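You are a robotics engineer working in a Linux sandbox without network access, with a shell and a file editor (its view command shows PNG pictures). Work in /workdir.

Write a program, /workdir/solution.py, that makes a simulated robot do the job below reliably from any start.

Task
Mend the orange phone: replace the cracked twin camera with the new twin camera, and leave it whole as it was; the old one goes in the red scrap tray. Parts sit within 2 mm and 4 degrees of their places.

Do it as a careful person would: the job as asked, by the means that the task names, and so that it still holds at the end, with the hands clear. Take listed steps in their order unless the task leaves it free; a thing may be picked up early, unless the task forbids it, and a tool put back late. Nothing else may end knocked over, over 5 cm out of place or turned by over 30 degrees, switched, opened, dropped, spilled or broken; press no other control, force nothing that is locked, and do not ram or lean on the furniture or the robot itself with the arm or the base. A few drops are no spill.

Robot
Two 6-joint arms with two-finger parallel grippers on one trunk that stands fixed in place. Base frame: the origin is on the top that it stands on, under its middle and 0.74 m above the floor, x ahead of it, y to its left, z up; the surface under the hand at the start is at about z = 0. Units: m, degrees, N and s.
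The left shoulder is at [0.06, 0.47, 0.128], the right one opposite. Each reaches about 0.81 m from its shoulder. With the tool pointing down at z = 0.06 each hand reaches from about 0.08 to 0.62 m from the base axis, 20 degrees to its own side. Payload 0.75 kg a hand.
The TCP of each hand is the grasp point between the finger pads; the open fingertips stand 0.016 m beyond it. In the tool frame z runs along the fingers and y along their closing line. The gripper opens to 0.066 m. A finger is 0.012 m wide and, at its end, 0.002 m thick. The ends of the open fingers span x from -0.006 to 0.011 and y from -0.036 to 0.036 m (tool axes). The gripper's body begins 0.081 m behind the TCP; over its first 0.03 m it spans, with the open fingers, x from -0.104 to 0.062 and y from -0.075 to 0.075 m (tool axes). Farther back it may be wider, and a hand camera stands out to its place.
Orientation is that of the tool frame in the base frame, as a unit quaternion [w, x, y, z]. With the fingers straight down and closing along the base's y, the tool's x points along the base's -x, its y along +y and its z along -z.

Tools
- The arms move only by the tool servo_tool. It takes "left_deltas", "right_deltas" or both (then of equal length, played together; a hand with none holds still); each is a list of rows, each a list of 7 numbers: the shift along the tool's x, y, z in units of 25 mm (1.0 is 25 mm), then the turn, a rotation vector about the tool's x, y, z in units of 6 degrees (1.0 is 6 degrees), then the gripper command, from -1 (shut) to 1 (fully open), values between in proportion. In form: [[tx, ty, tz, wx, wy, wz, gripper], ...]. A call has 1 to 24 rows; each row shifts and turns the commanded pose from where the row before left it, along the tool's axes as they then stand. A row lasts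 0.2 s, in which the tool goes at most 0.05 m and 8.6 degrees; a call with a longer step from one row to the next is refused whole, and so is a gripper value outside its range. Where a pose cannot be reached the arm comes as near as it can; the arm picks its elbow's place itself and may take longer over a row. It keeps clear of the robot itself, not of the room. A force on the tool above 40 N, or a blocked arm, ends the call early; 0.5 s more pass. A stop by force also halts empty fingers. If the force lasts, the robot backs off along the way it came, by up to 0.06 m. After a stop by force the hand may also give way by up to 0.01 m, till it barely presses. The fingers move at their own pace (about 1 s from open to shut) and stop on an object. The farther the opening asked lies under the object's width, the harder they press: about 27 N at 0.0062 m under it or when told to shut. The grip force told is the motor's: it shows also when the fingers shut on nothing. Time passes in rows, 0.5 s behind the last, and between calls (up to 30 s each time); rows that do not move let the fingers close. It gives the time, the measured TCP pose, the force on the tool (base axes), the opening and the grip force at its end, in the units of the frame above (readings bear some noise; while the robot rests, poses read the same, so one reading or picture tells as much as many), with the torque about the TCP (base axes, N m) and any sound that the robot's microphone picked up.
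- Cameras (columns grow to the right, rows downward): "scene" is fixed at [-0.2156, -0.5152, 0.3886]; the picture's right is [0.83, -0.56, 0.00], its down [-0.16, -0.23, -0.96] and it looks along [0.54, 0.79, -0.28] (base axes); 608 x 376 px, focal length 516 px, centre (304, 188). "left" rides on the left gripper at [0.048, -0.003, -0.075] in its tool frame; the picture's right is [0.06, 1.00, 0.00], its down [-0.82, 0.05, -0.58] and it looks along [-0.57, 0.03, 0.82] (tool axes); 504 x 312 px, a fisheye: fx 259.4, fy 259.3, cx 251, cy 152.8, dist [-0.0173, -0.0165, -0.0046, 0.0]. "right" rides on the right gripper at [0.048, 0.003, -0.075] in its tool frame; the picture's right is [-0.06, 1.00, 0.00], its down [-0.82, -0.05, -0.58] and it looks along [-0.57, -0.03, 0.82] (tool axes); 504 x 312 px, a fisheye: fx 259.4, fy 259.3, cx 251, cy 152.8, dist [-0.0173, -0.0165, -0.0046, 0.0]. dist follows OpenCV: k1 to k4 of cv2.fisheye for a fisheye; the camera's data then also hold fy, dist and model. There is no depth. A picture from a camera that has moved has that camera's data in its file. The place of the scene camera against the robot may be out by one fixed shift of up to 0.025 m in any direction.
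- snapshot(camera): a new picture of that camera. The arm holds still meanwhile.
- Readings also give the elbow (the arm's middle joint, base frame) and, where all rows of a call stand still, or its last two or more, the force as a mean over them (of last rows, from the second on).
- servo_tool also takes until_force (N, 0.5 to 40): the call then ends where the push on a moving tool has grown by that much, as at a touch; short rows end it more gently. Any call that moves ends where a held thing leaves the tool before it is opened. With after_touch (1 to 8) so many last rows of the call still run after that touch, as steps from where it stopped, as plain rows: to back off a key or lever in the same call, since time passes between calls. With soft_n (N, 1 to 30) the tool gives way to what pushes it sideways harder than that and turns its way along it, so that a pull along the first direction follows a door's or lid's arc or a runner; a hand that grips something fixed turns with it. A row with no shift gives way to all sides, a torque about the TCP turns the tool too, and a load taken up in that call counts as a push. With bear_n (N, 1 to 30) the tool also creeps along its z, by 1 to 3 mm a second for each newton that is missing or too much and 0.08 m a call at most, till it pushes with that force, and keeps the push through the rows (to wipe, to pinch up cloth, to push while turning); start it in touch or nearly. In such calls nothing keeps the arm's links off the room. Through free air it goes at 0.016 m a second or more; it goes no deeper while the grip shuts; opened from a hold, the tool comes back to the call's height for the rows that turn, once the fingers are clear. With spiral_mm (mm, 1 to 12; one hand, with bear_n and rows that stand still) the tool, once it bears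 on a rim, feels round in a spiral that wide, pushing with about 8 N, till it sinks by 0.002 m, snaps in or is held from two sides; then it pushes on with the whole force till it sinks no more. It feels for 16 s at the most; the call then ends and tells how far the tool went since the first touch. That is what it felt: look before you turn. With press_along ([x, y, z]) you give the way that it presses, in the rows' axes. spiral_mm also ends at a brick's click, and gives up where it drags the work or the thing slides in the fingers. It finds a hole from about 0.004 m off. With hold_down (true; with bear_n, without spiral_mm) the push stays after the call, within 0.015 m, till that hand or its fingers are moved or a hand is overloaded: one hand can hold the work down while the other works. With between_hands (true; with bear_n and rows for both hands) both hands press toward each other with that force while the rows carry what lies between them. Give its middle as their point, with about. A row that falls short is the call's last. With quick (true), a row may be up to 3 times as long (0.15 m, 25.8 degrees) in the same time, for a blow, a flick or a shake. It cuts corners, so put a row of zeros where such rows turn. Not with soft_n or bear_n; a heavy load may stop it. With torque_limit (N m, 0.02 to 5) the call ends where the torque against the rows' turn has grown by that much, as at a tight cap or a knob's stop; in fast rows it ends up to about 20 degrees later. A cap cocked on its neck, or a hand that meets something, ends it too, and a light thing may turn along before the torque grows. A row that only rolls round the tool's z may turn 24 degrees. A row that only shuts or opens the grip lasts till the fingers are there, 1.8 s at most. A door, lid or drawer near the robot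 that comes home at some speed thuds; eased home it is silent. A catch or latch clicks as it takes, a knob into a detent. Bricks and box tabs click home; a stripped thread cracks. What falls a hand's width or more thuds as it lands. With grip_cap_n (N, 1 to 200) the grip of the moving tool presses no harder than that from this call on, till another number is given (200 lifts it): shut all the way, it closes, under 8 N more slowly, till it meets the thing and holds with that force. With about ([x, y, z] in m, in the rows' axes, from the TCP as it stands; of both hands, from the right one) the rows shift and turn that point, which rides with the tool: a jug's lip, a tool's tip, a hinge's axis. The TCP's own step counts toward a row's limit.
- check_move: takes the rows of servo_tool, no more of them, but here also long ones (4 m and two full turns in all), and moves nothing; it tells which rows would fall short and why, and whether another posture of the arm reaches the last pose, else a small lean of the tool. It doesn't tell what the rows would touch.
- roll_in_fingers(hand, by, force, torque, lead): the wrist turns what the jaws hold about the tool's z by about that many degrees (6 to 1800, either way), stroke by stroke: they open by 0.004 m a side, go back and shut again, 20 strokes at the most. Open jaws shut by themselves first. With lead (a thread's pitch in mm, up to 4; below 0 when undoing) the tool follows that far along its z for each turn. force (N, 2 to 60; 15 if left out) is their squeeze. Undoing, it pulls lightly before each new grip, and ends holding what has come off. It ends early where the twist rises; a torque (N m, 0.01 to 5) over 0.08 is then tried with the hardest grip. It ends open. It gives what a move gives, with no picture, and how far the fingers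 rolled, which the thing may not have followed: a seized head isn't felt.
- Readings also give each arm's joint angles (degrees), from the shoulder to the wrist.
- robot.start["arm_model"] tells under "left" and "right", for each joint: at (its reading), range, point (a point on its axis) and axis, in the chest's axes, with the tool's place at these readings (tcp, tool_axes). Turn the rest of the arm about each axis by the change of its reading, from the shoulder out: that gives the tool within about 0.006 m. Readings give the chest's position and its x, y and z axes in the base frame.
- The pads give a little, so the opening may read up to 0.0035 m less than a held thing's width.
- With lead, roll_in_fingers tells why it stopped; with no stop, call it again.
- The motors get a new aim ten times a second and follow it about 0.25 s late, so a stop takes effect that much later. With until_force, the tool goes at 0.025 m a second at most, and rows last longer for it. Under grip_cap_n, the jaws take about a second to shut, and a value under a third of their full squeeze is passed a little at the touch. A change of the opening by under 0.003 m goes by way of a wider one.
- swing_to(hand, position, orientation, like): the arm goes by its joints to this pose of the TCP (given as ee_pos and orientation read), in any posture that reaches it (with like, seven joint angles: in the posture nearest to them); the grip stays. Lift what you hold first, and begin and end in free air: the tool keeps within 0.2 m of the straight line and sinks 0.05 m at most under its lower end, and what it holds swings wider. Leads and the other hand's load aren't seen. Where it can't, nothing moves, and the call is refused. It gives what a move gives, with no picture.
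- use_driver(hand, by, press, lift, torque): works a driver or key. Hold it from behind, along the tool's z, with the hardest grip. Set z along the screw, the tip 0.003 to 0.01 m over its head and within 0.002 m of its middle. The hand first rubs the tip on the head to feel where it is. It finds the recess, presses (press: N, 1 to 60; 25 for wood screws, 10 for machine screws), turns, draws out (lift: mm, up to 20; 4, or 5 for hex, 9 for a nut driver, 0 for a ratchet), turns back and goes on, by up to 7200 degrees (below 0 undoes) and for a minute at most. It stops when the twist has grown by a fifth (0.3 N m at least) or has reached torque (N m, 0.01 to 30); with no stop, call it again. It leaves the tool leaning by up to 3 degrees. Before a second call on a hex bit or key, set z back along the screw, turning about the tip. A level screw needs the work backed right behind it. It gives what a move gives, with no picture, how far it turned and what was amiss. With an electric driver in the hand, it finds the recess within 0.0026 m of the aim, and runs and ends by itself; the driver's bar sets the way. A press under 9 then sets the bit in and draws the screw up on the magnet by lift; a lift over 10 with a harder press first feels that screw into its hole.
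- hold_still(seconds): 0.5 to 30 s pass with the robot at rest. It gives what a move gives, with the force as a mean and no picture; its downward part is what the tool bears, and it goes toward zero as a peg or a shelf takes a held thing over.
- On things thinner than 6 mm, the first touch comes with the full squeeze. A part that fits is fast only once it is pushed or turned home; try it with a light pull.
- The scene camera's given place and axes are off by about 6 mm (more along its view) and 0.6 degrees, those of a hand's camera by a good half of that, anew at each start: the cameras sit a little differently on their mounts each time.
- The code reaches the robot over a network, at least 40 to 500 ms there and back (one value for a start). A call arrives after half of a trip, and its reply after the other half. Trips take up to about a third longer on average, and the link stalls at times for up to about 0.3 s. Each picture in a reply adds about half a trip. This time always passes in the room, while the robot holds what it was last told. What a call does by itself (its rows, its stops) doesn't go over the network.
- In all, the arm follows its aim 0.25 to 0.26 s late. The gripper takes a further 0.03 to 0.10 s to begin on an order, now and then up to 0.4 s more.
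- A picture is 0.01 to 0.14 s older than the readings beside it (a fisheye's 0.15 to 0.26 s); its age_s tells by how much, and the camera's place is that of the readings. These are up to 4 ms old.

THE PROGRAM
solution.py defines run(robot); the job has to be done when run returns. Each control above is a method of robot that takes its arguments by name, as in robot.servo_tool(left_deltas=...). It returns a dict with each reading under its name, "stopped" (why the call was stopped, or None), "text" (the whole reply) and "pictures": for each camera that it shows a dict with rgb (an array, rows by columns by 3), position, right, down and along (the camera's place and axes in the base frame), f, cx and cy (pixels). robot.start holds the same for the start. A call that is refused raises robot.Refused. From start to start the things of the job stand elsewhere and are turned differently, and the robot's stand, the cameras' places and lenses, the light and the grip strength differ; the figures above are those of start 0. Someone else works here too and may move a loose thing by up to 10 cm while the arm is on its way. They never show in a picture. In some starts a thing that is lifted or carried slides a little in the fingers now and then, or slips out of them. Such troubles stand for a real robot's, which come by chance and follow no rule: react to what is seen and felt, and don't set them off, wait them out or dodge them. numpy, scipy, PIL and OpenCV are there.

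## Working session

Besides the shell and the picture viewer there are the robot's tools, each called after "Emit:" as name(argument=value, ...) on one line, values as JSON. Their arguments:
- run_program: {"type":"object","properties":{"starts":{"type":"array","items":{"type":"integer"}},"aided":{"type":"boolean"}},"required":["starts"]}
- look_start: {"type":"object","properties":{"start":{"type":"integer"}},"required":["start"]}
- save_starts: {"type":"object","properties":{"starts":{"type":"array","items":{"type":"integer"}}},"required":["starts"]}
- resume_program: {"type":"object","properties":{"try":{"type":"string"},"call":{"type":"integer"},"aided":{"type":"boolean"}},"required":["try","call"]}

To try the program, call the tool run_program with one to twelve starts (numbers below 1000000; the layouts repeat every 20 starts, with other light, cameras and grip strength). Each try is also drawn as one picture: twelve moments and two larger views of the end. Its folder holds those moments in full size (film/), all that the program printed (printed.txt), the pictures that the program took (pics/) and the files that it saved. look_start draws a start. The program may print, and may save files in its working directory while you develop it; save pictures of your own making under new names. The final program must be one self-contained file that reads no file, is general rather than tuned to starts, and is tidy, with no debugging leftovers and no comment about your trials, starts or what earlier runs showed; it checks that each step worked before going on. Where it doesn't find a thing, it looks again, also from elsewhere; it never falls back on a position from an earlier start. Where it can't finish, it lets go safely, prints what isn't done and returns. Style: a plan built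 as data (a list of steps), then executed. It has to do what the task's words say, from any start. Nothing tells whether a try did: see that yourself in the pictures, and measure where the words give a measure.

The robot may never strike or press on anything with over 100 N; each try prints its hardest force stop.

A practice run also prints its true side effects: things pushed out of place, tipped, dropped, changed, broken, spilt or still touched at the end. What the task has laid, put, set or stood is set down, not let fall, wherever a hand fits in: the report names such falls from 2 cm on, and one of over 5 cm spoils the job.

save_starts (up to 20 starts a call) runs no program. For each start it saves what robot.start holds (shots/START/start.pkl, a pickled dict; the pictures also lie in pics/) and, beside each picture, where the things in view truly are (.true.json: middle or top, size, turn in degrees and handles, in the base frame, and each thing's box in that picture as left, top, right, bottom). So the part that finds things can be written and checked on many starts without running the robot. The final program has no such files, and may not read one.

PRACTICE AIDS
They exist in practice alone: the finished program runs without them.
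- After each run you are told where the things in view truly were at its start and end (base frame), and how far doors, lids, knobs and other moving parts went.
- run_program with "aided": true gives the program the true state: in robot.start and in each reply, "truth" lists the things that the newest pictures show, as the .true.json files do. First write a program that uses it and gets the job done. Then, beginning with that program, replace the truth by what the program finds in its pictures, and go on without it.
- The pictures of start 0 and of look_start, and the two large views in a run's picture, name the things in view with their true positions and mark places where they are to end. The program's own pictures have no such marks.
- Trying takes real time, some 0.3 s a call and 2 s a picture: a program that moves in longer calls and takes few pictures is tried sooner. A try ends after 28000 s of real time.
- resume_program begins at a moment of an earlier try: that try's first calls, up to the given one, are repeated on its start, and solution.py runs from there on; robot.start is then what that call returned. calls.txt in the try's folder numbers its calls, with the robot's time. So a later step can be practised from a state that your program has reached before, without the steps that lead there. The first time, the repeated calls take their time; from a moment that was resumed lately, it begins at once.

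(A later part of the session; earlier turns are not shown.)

View /workdir/dev/m0.png

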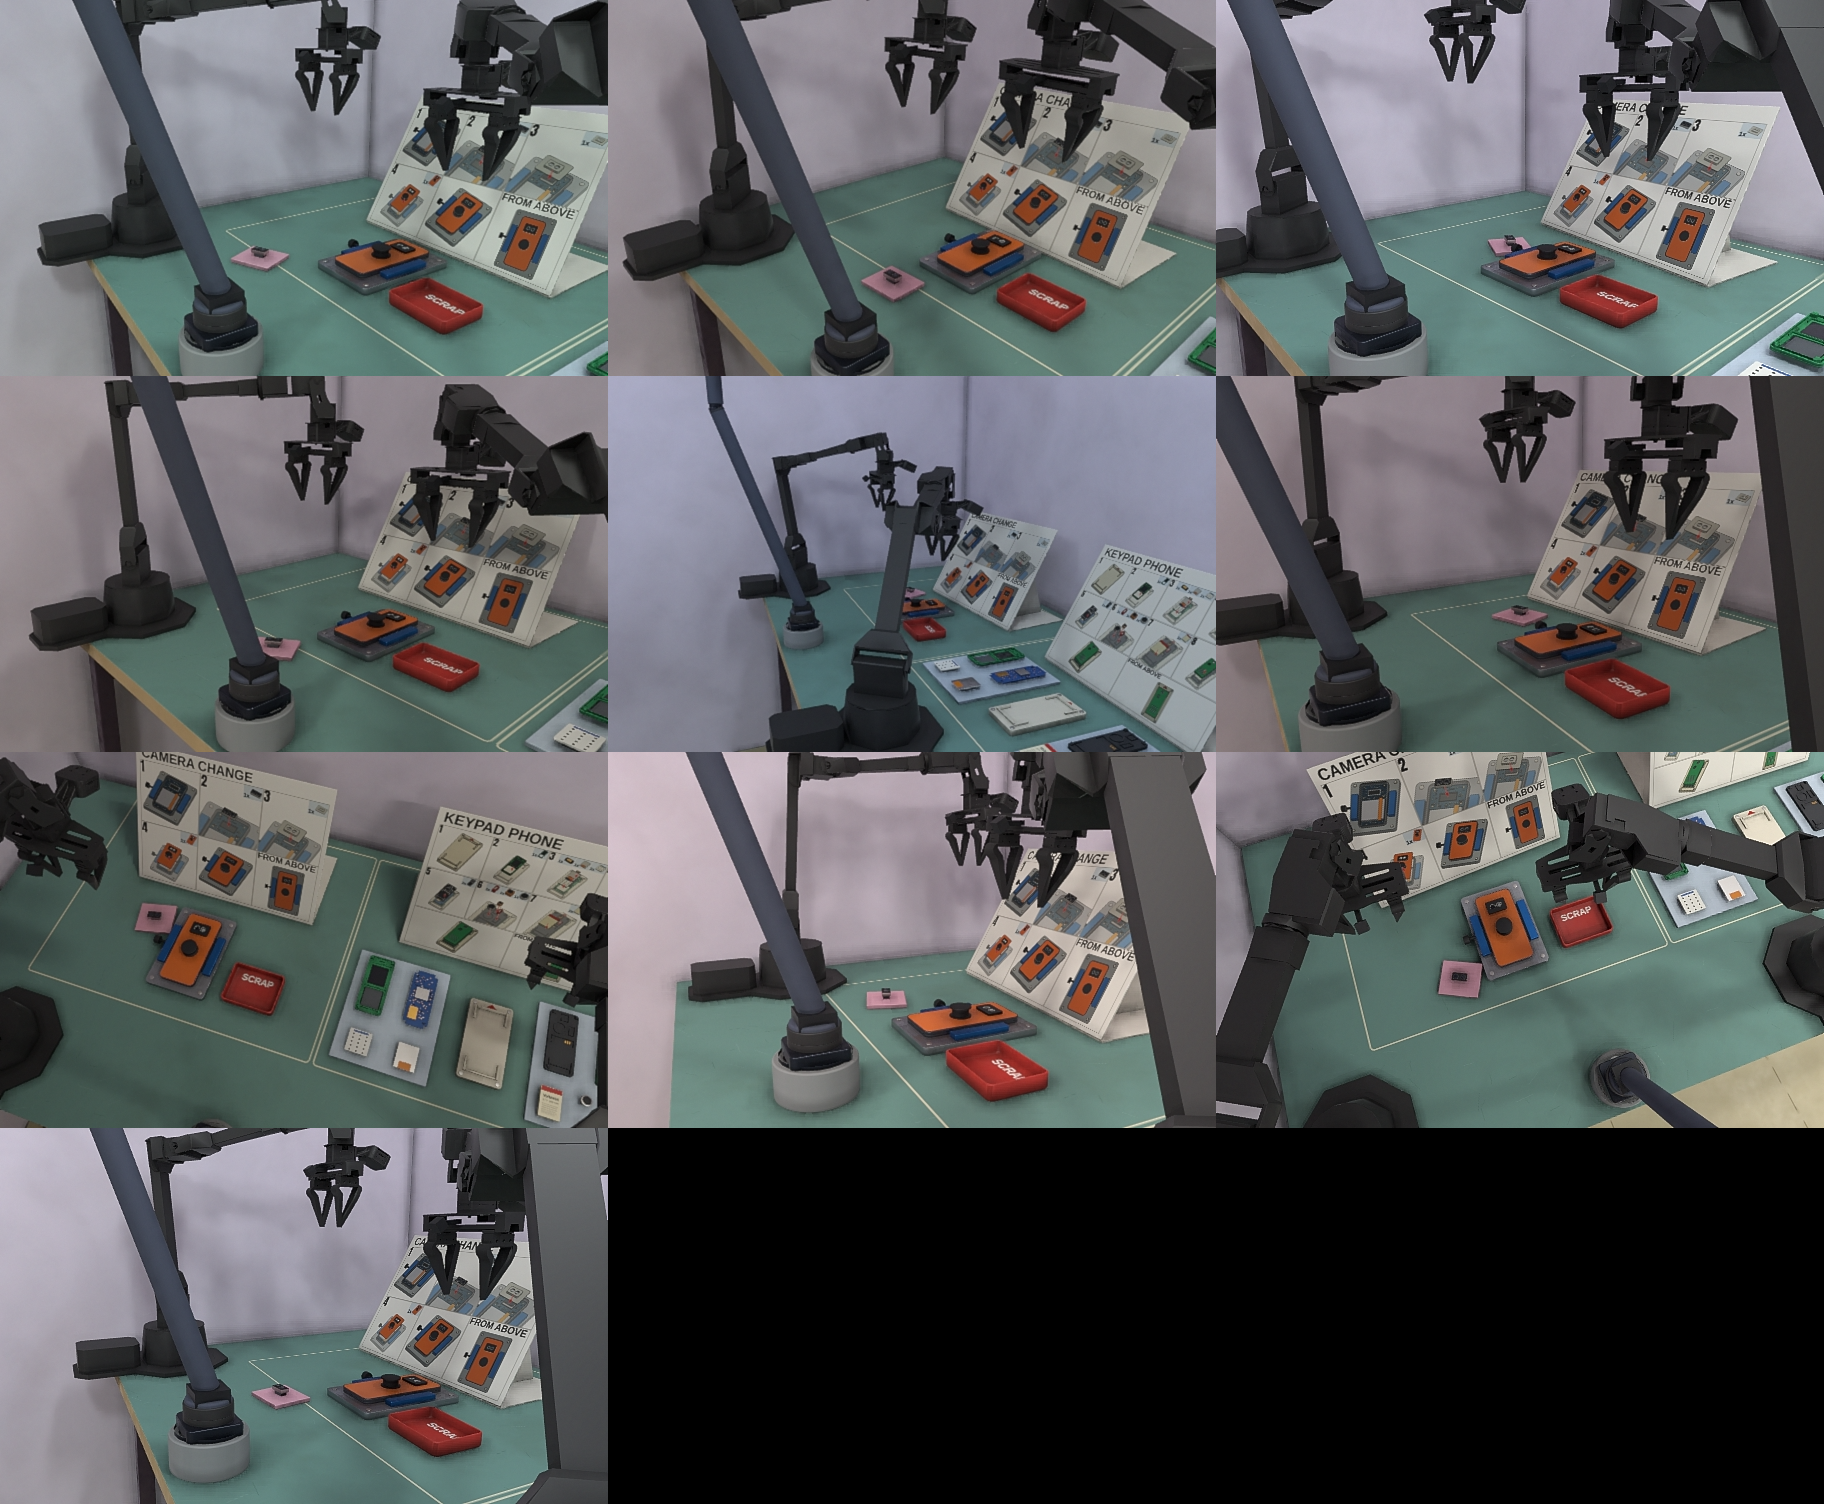

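```bash
cd /workdir; cat > dev/lib0.py <<'E'
import numpy as np, cv2, pickle, math
from scipy.spatial.transform import Rotation as Rot
np.set_printoptions(precision=4, suppress=True, linewidth=200)
def qmat(q): return Rot.from_quat([q[1],q[2],q[3],q[0]]).as_matrix()
DOWN=np.diag([-1.,1.,-1.])
def down(yaw=0,pitch=0):
    return Rot.from_euler('z',yaw,degrees=True).as_matrix()@Rot.from_euler('y',pitch,degrees=True).as_matrix()@DOWN
class Arm:
    def __init__(s,robot,side):
        s.robot=robot; s.side=side; s.last=robot.start; s.g=1.0
    @property
    def p(s): return np.array(s.last[s.side+'_ee_pos'])
    @property
    def R(s): return qmat(s.last[s.side+'_orientation'])
    def rows(s,p,R,step=0.03,turn=7,g=None):
        p0,R0=s.p,s.R
        rv=Rot.from_matrix(R0.T@R).as_rotvec()
        n=max(1,int(math.ceil(max(np.linalg.norm(p-p0)/step,np.degrees(np.linalg.norm(rv))/turn))))
        out=[];Rc=R0
        for i in range(n):
            d=Rc.T@((p-p0)/n)
            out.append(list(d/0.025)+list(np.degrees(rv)/n/6)+[s.g])
            Rc=Rc@Rot.from_rotvec(rv/n).as_matrix()
        return out
    def send(s,rows,**k):
        for i in range(0,len(rows),24):
            s.last=s.robot.servo_tool(**{s.side+'_deltas':[[float(v) for v in r] for r in rows[i:i+24]]},**k)
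        return s.last
    def go(s,p,R,**k):
        p=np.array(p,float)
        r=s.send(s.rows(p,R),**k)
        print('go',p,'err mm',(s.p-p)*1000,'rot',np.degrees(Rot.from_matrix(s.R@R.T).as_rotvec()),'F',r[s.side+'_wrist_force'],r['stopped'],list(r.get('pictures',{}).keys()))
        return r
E
cat dev/lib0.py > solution.py; cat >> solution.py <<'E'
def run(robot):
    a=Arm(robot,'left'); b=Arm(robot,'right')
    b.go([0.3,-0.25,0.25],down())
    log=[]
    def snap():
        r=robot.snapshot(camera='left'); log.append(r); return r
    for p,R in [([0.40,0.2,0.24],down(0,-25)),([0.42,0.1,0.24],down(0,-25)),([0.42,0.0,0.24],down(0,-25)),([0.38,0.1,0.13],down(0,-25)),
                ([0.33,0.1,0.15],down()),([0.33,0.1,0.15],down(0,20)),([0.35,0.1,0.08],down()),([0.35,0.1,0.08],down(0,30)),([0.40,0.1,0.07],down(0,0)),([0.40,0.1,0.07],down(0,30)),([0.3,0.2,0.12],down(0,0)),([0.19,0.245,0.1],down(0)),([0.19,0.245,0.05],down(25)),([0.19,0.245,0.05],down(-65))]:
        r=a.go(p,R)
        r=a.go(p,R)
        r=snap()
    print(r['text'])
    print(a.last['text'])
    print(r.keys())
    pickle.dump(log,open('log.pkl','wb'))
E
```

```text
(no output)
```

Emit:
run_program(starts=[0], aided=true)

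```text
start 0: the program ran to its end; ended at 45 s after 43 calls; force stops 0; side effects: none; picture: runs/002_start0/film.png
truly, at the start (base frame, m): new twin camera middle [0.19, 0.245, 0.019], turned -65.0 degrees; orange phone cover middle [0.35, 0.1, 0.031], turned -90.0 degrees; cracked twin camera middle [0.397, 0.1, 0.022], turned -90.0 degrees; scrap top [0.31, -0.055, 0.004], turned -90.0 degrees; red scrap tray middle [0.31, -0.055, 0.011], turned -90.0 degrees; camera leaflet middle [0.576, 0.083, 0.133], turned -89.0 degrees; camera rest middle [0.19, 0.245, 0.008], turned -65.0 degrees; front shell middle [0.395, -0.288, 0.019], turned -90.0 degrees; rubber keypad middle [0.27, -0.288, 0.017], turned -90.0 degrees; front parts board middle [0.35, -0.335, 0.008], turned -90.0 degrees; logic board middle [0.395, -0.382, 0.017], turned -90.0 degrees; small display middle [0.27, -0.382, 0.017], turned -90.0 degrees
truly, at the end (base frame, m): new twin camera middle [0.19, 0.245, 0.019], turned -65.0 degrees; orange phone cover middle [0.35, 0.1, 0.031], turned -90.0 degrees; cracked twin camera middle [0.397, 0.1, 0.022], turned -90.0 degrees; scrap top [0.31, -0.055, 0.004], turned -90.0 degrees; camera rest middle [0.19, 0.245, 0.008], turned -65.0 degrees; rubber keypad middle [0.27, -0.288, 0.017], turned -90.0 degrees; front shell middle [0.395, -0.288, 0.019], turned -90.0 degrees; front parts board middle [0.35, -0.335, 0.008], turned -90.0 degrees; small display middle [0.27, -0.382, 0.017], turned -90.0 degrees; logic board middle [0.395, -0.382, 0.017], turned -90.0 degrees; red scrap tray middle [0.31, -0.055, 0.011], turned -90.0 degrees; camera leaflet middle [0.592, 0.083, 0.133], turned -90.0 degrees; keypad phone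 leaflet middle [0.609, -0.52, 0.133], turned -90.0 degrees
5.8] None []
go [0.35 0.1  0.08] err mm [  1.4   0.8 -13.6] rot [ 1.3749  1.8332 -0.1146] F [13.3, -15.5, -0.9] None []
go [0.35 0.1  0.08] err mm [0.2 0.2 0.1] rot [-0.2292 -0.3438 -0.1146] F [12.9, -16.5, 0.0] None []
go [0.35 0.1  0.08] err mm [-2.8 -0.2 13.7] rot [-1.1365 -1.3994  0.1859] F [-16.6, 15.1, -3.2] None []
go [0.35 0.1  0.08] err mm [-1.4 -1.4  0.9] rot [ 0.0514 -0.0929 -0.2511] F [-17.6, 16.5, -2.8] None []
go [0.4  0.1  0.07] err mm [  2.4   2.9 -17.3] rot [1.0312 1.7187 0.2292] F [14.4, -14.2, -1.2] None []
go [0.4  0.1  0.07] err mm [-0.2 -0.1 -1.4] rot [0.1146 0.2292 0.1146] F [14.0, -14.7, -0.9] None []
go [0.4  0.1  0.07] err mm [-0.8 -1.6 17.6] rot [-1.2041 -2.4556 -0.508 ] F [-21.0, 18.8, -3.4] None []
go [0.4  0.1  0.07] err mm [-0.6 -2.5  3.2] rot [-0.4212  0.2689 -0.2432] F [-24.3, 19.5, -0.3] None []
go [0.3  0.2  0.12] err mm [ 1.9 -1.4 -8.8] rot [1.0312 1.4896 0.4583] F [9.9, -9.9, 1.8] None []
go [0.3  0.2  0.12] err mm [-1.1  1.2 -0.6] rot [ 0.4584 -0.2292  0.1146] F [11.1, -11.1, 2.0] None []
go [0.19  0.245 0.1  ] err mm [2.4 1.8 3.5] rot [-0.3438 -0.6875 -0.1146] F [6.6, -9.6, 2.3] None []
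go [0.19  0.245 0.1  ] err mm [-0.2 -0.2  2.6] rot [-0.6875 -0.5729 -0.1146] F [4.7, -6.4, 3.7] None []
go [0.19  0.245 0.05 ] err mm [-0.2 -2.1  3.9] rot [-0.6463 -0.2606 -0.2903] F [1.9, -0.6, 7.4] None []
go [0.19  0.245 0.05 ] err mm [-0.7  0.3 -0.4] rot [-0.1614  0.1989  0.4055] F [-1.4, -1.8, 6.0] None []
go [0.19  0.245 0.05 ] err mm [-0.3  1.8 -3.1] rot [ 0.6066 -0.1146  0.8313] F [1.3, -1.1, 5.2] None []
go [0.19  0.245 0.05 ] err mm [-1.8  1.  -3.2] rot [ 0.2464  0.3867 -0.6633] F [-2.4, 2.3, -3.3] None []
taken
time_s: 45.0
left_ee_pos: [0.1882, 0.246, 0.0468]
left_orientation: [-0.004, 0.542, 0.84, 0.0]
left_wrist_force: [-2.4, 2.3, -3.3]
left_torque: [-0.32, -0.3, -0.01]
left_width: 0.0658
left_finger_force: 0.0
left_joint angles: [60.1, -6.6, 0.0, 135.0, 0.2, 52.1, -5.8]
left_elbow: [0.0727, 0.4493, 0.4349]
right_ee_pos: [0.2986, -0.2503, 0.249]
right_orientation: [-0.001, 0.003, 1.0, -0.001]
right_wrist_force: [1.9, 2.9, -0.2]
right_torque: [0.0, 0.0, -0.01]
right_width: 0.066
right_finger_force: 0.1
right_joint angles: [42.6, -6.5, 0.0, 93.5, 0.1, 93.2, 42.9]
right_elbow: [0.0791, -0.4514, 0.4331]
left joints allow a turn about the tool's z of: [170.0, -180.0]
chest position: [0.0, 0.0001, 0.128]
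chest axes: [[1.0, 0.0, 0.0], [0.0, 1.0, 0.0], [0.0, 0.0, 1.0]]
dict_keys(['stopped', 'text', 'taken', 'truth', 'pictures'])
```

```bash
cd /workdir; ls -R runs/002_start0 | head -80; cat runs/002_start0/printed.txt | head -40; cat runs/002_start0/calls.txt | head -20
```

```text
runs/002_start0:
calls.txt
film
film.png
log.pkl
pics
printed.txt
solution.py

runs/002_start0/film:
00_0s.png
01_7s.png
02_7s.png
03_13s.png
04_18s.png
05_24s.png
06_24s.png
07_30s.png
08_37s.png
09_44s.png
10_44s.png
11_45s.png

runs/002_start0/pics:
000_left.json
000_left.png
000_right.json
000_right.png
000_scene.json
000_scene.png
004_left.json
004_left.png
008_left.json
008_left.png
011_left.json
011_left.png
015_left.json
015_left.png
018_left.json
018_left.png
022_left.json
022_left.png
025_left.json
025_left.png
029_left.json
029_left.png
032_left.json
032_left.png
036_left.json
036_left.png
039_left.json
039_left.png
043_left.json
043_left.png
046_left.json
046_left.png
050_left.json
050_left.png
go [ 0.3  -0.25  0.25] err mm [ 0.5  3.4 -3.1] rot [-0.3438  0.4584 -0.2292] F [10.2, 9.7, 6.2] None []
go [0.4  0.2  0.24] err mm [0.5 2.9 6.7] rot [-0.7207 -0.2937  0.0749] F [2.6, -1.7, 6.3] None []
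go [0.4  0.2  0.24] err mm [ 1.3 -1.2 -1.7] rot [ 0.1367 -0.07   -0.0871] F [-2.7, 5.4, -0.1] None []
go [0.42 0.1  0.24] err mm [-4.8  2.7 -5. ] rot [ 0.6089  0.2903 -0.0997] F [-10.5, 15.0, -8.0] None []
go [0.42 0.1  0.24] err mm [-0.6 -2.7  0.8] rot [ 0.0496 -0.1819 -0.2237] F [-12.9, 16.7, -9.1] None []
go [0.42 0.   0.24] err mm [ 3.6 20.8  1. ] rot [-0.0248  0.1785  0.1118] F [-6.0, 11.3, -3.6] None []
go [0.42 0.   0.24] err mm [ 3.4 20.6  1.1] rot [-0.0496  0.1785  0.2237] F [-3.9, 7.1, -1.9] None []
go [0.38 0.1  0.13] err mm [ -2.1  -4.3 -13.7] rot [1.5038 0.8745 0.0987] F [9.8, -17.0, 0.1] None []
go [0.38 0.1  0.13] err mm [ 0.   1.3 -1. ] rot [-0.0496 -0.1819  0.2237] F [9.2, -16.2, 0.4] None []
go [0.33 0.1  0.15] err mm [-1.1  4.7 10. ] rot [-1.2604 -1.4895 -0.5729] F [-9.4, 12.6, -6.3] None []
go [0.33 0.1  0.15] err mm [-0.2  0.   3.1] rot [-0.3438  0.3438 -0.3438] F [-11.3, 15.3, -5.7] None []
go [0.33 0.1  0.15] err mm [ 1.7 -0.4 -1.1] rot [ 0.2323 -0.3028  0.6574] F [-13.6, 14.7, -4.9] None []
go [0.33 0.1  0.15] err mm [-0.2 -0.9 -0.1] rot [-0.093   0.3944  0.1328] F [-14.2, 14.1, -5.8] None []
go [0.35 0.1  0.08] err mm [  1.4   0.8 -13.6] rot [ 1.3749  1.8332 -0.1146] F [13.3, -15.5, -0.9] None []
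go [0.35 0.1  0.08] err mm [0.2 0.2 0.1] rot [-0.2292 -0.3438 -0.1146] F [12.9, -16.5, 0.0] None []
go [0.35 0.1  0.08] err mm [-2.8 -0.2 13.7] rot [-1.1365 -1.3994  0.1859] F [-16.6, 15.1, -3.2] None []
go [0.35 0.1  0.08] err mm [-1.4 -1.4  0.9] rot [ 0.0514 -0.0929 -0.2511] F [-17.6, 16.5, -2.8] None []
go [0.4  0.1  0.07] err mm [  2.4   2.9 -17.3] rot [1.0312 1.7187 0.2292] F [14.4, -14.2, -1.2] None []
go [0.4  0.1  0.07] err mm [-0.2 -0.1 -1.4] rot [0.1146 0.2292 0.1146] F [14.0, -14.7, -0.9] None []
go [0.4  0.1  0.07] err mm [-0.8 -1.6 17.6] rot [-1.2041 -2.4556 -0.508 ] F [-21.0, 18.8, -3.4] None []
go [0.4  0.1  0.07] err mm [-0.6 -2.5  3.2] rot [-0.4212  0.2689 -0.2432] F [-24.3, 19.5, -0.3] None []
go [0.3  0.2  0.12] err mm [ 1.9 -1.4 -8.8] rot [1.0312 1.4896 0.4583] F [9.9, -9.9, 1.8] None []
go [0.3  0.2  0.12] err mm [-1.1  1.2 -0.6] rot [ 0.4584 -0.2292  0.1146] F [11.1, -11.1, 2.0] None []
go [0.19  0.245 0.1  ] err mm [2.4 1.8 3.5] rot [-0.3438 -0.6875 -0.1146] F [6.6, -9.6, 2.3] None []
go [0.19  0.245 0.1  ] err mm [-0.2 -0.2  2.6] rot [-0.6875 -0.5729 -0.1146] F [4.7, -6.4, 3.7] None []
go [0.19  0.245 0.05 ] err mm [-0.2 -2.1  3.9] rot [-0.6463 -0.2606 -0.2903] F [1.9, -0.6, 7.4] None []
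go [0.19  0.245 0.05 ] err mm [-0.7  0.3 -0.4] rot [-0.1614  0.1989  0.4055] F [-1.4, -1.8, 6.0] None []
go [0.19  0.245 0.05 ] err mm [-0.3  1.8 -3.1] rot [ 0.6066 -0.1146  0.8313] F [1.3, -1.1, 5.2] None []
go [0.19  0.245 0.05 ] err mm [-1.8  1.  -3.2] rot [ 0.2464  0.3867 -0.6633] F [-2.4, 2.3, -3.3] None []
taken
time_s: 45.0
left_ee_pos: [0.1882, 0.246, 0.0468]
left_orientation: [-0.004, 0.542, 0.84, 0.0]
left_wrist_force: [-2.4, 2.3, -3.3]
left_torque: [-0.32, -0.3, -0.01]
left_width: 0.0658
left_finger_force: 0.0
left_joint angles: [60.1, -6.6, 0.0, 135.0, 0.2, 52.1, -5.8]
left_elbow: [0.0727, 0.4493, 0.4349]
right_ee_pos: [0.2986, -0.2503, 0.249]
1 2.1 s servo_tool
2 3.6 s servo_tool
3 4.6 s servo_tool
4 4.8 s snapshot
5 6.5 s servo_tool
6 7.5 s servo_tool
7 7.7 s snapshot
8 9.4 s servo_tool
9 10.3 s servo_tool
10 10.6 s snapshot
11 12.7 s servo_tool
12 13.7 s servo_tool
13 14.0 s snapshot
14 15.6 s servo_tool
15 16.6 s servo_tool
16 16.8 s snapshot
17 18.3 s servo_tool
18 19.2 s servo_tool
19 19.5 s snapshot
20 20.9 s servo_tool
```

View /workdir/runs/002_start0/film.png

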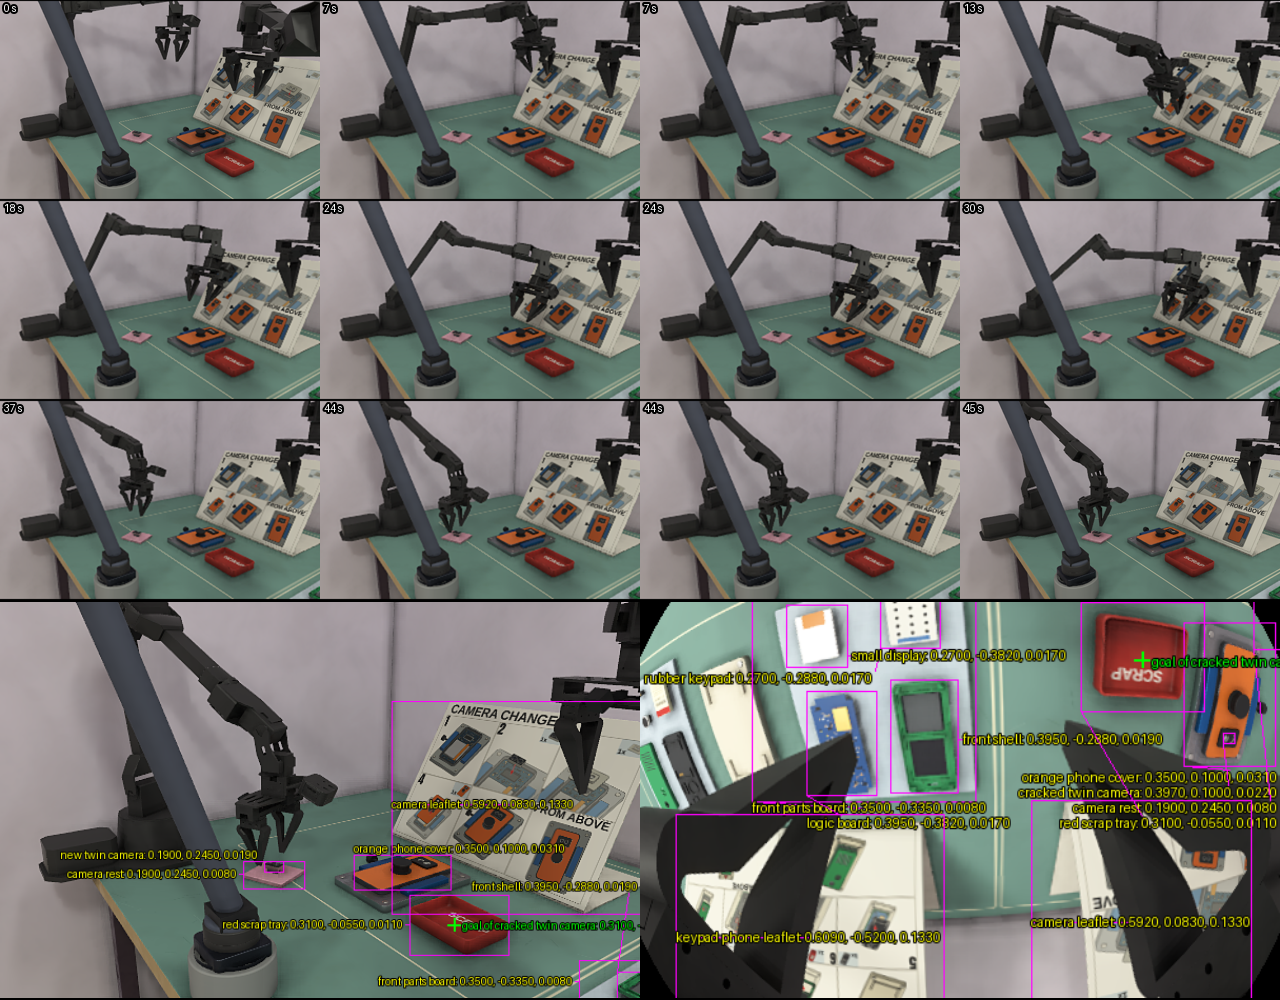

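```bash
cd /workdir; cat > dev/mont.py <<'E'
import sys,cv2,numpy as np
out=sys.argv[1]; cols=int(sys.argv[2]); sc=float(sys.argv[3]); fs=sys.argv[4:]
ims=[]
for f in fs:
    im=cv2.imread(f)
    if 'left' in f or 'right' in f: im=im[::-1,::-1].copy() if 0 else im
    im=cv2.resize(im,None,fx=sc,fy=sc,interpolation=cv2.INTER_CUBIC)
    cv2.putText(im,'/'.join(f.split('/')[-3::2]),(5,15),0,0.5,(0,255,255),1)
    ims.append(im)
h=max(i.shape[0] for i in ims); w=max(i.shape[1] for i in ims)
ims=[cv2.copyMakeBorder(i,0,h-i.shape[0],0,w-i.shape[1],0) for i in ims]
while len(ims)%cols: ims.append(np.zeros_like(ims[0]))
cv2.imwrite(out,np.vstack([np.hstack(ims[i:i+cols]) for i in range(0,len(ims),cols)]))
E
P=runs/002_start0/pics; python3 dev/mont.py dev/a.png 2 1.9 $P/{004,008,011,015}_left.png;  python3 dev/mont.py dev/b.png 2 1.9 $P/{018,022,025,029,032,036}_left.png; python3 dev/mont.py dev/c.png 2 1.9 $P/{039,043,046,050}_left.png
```

```text
(no output)
```

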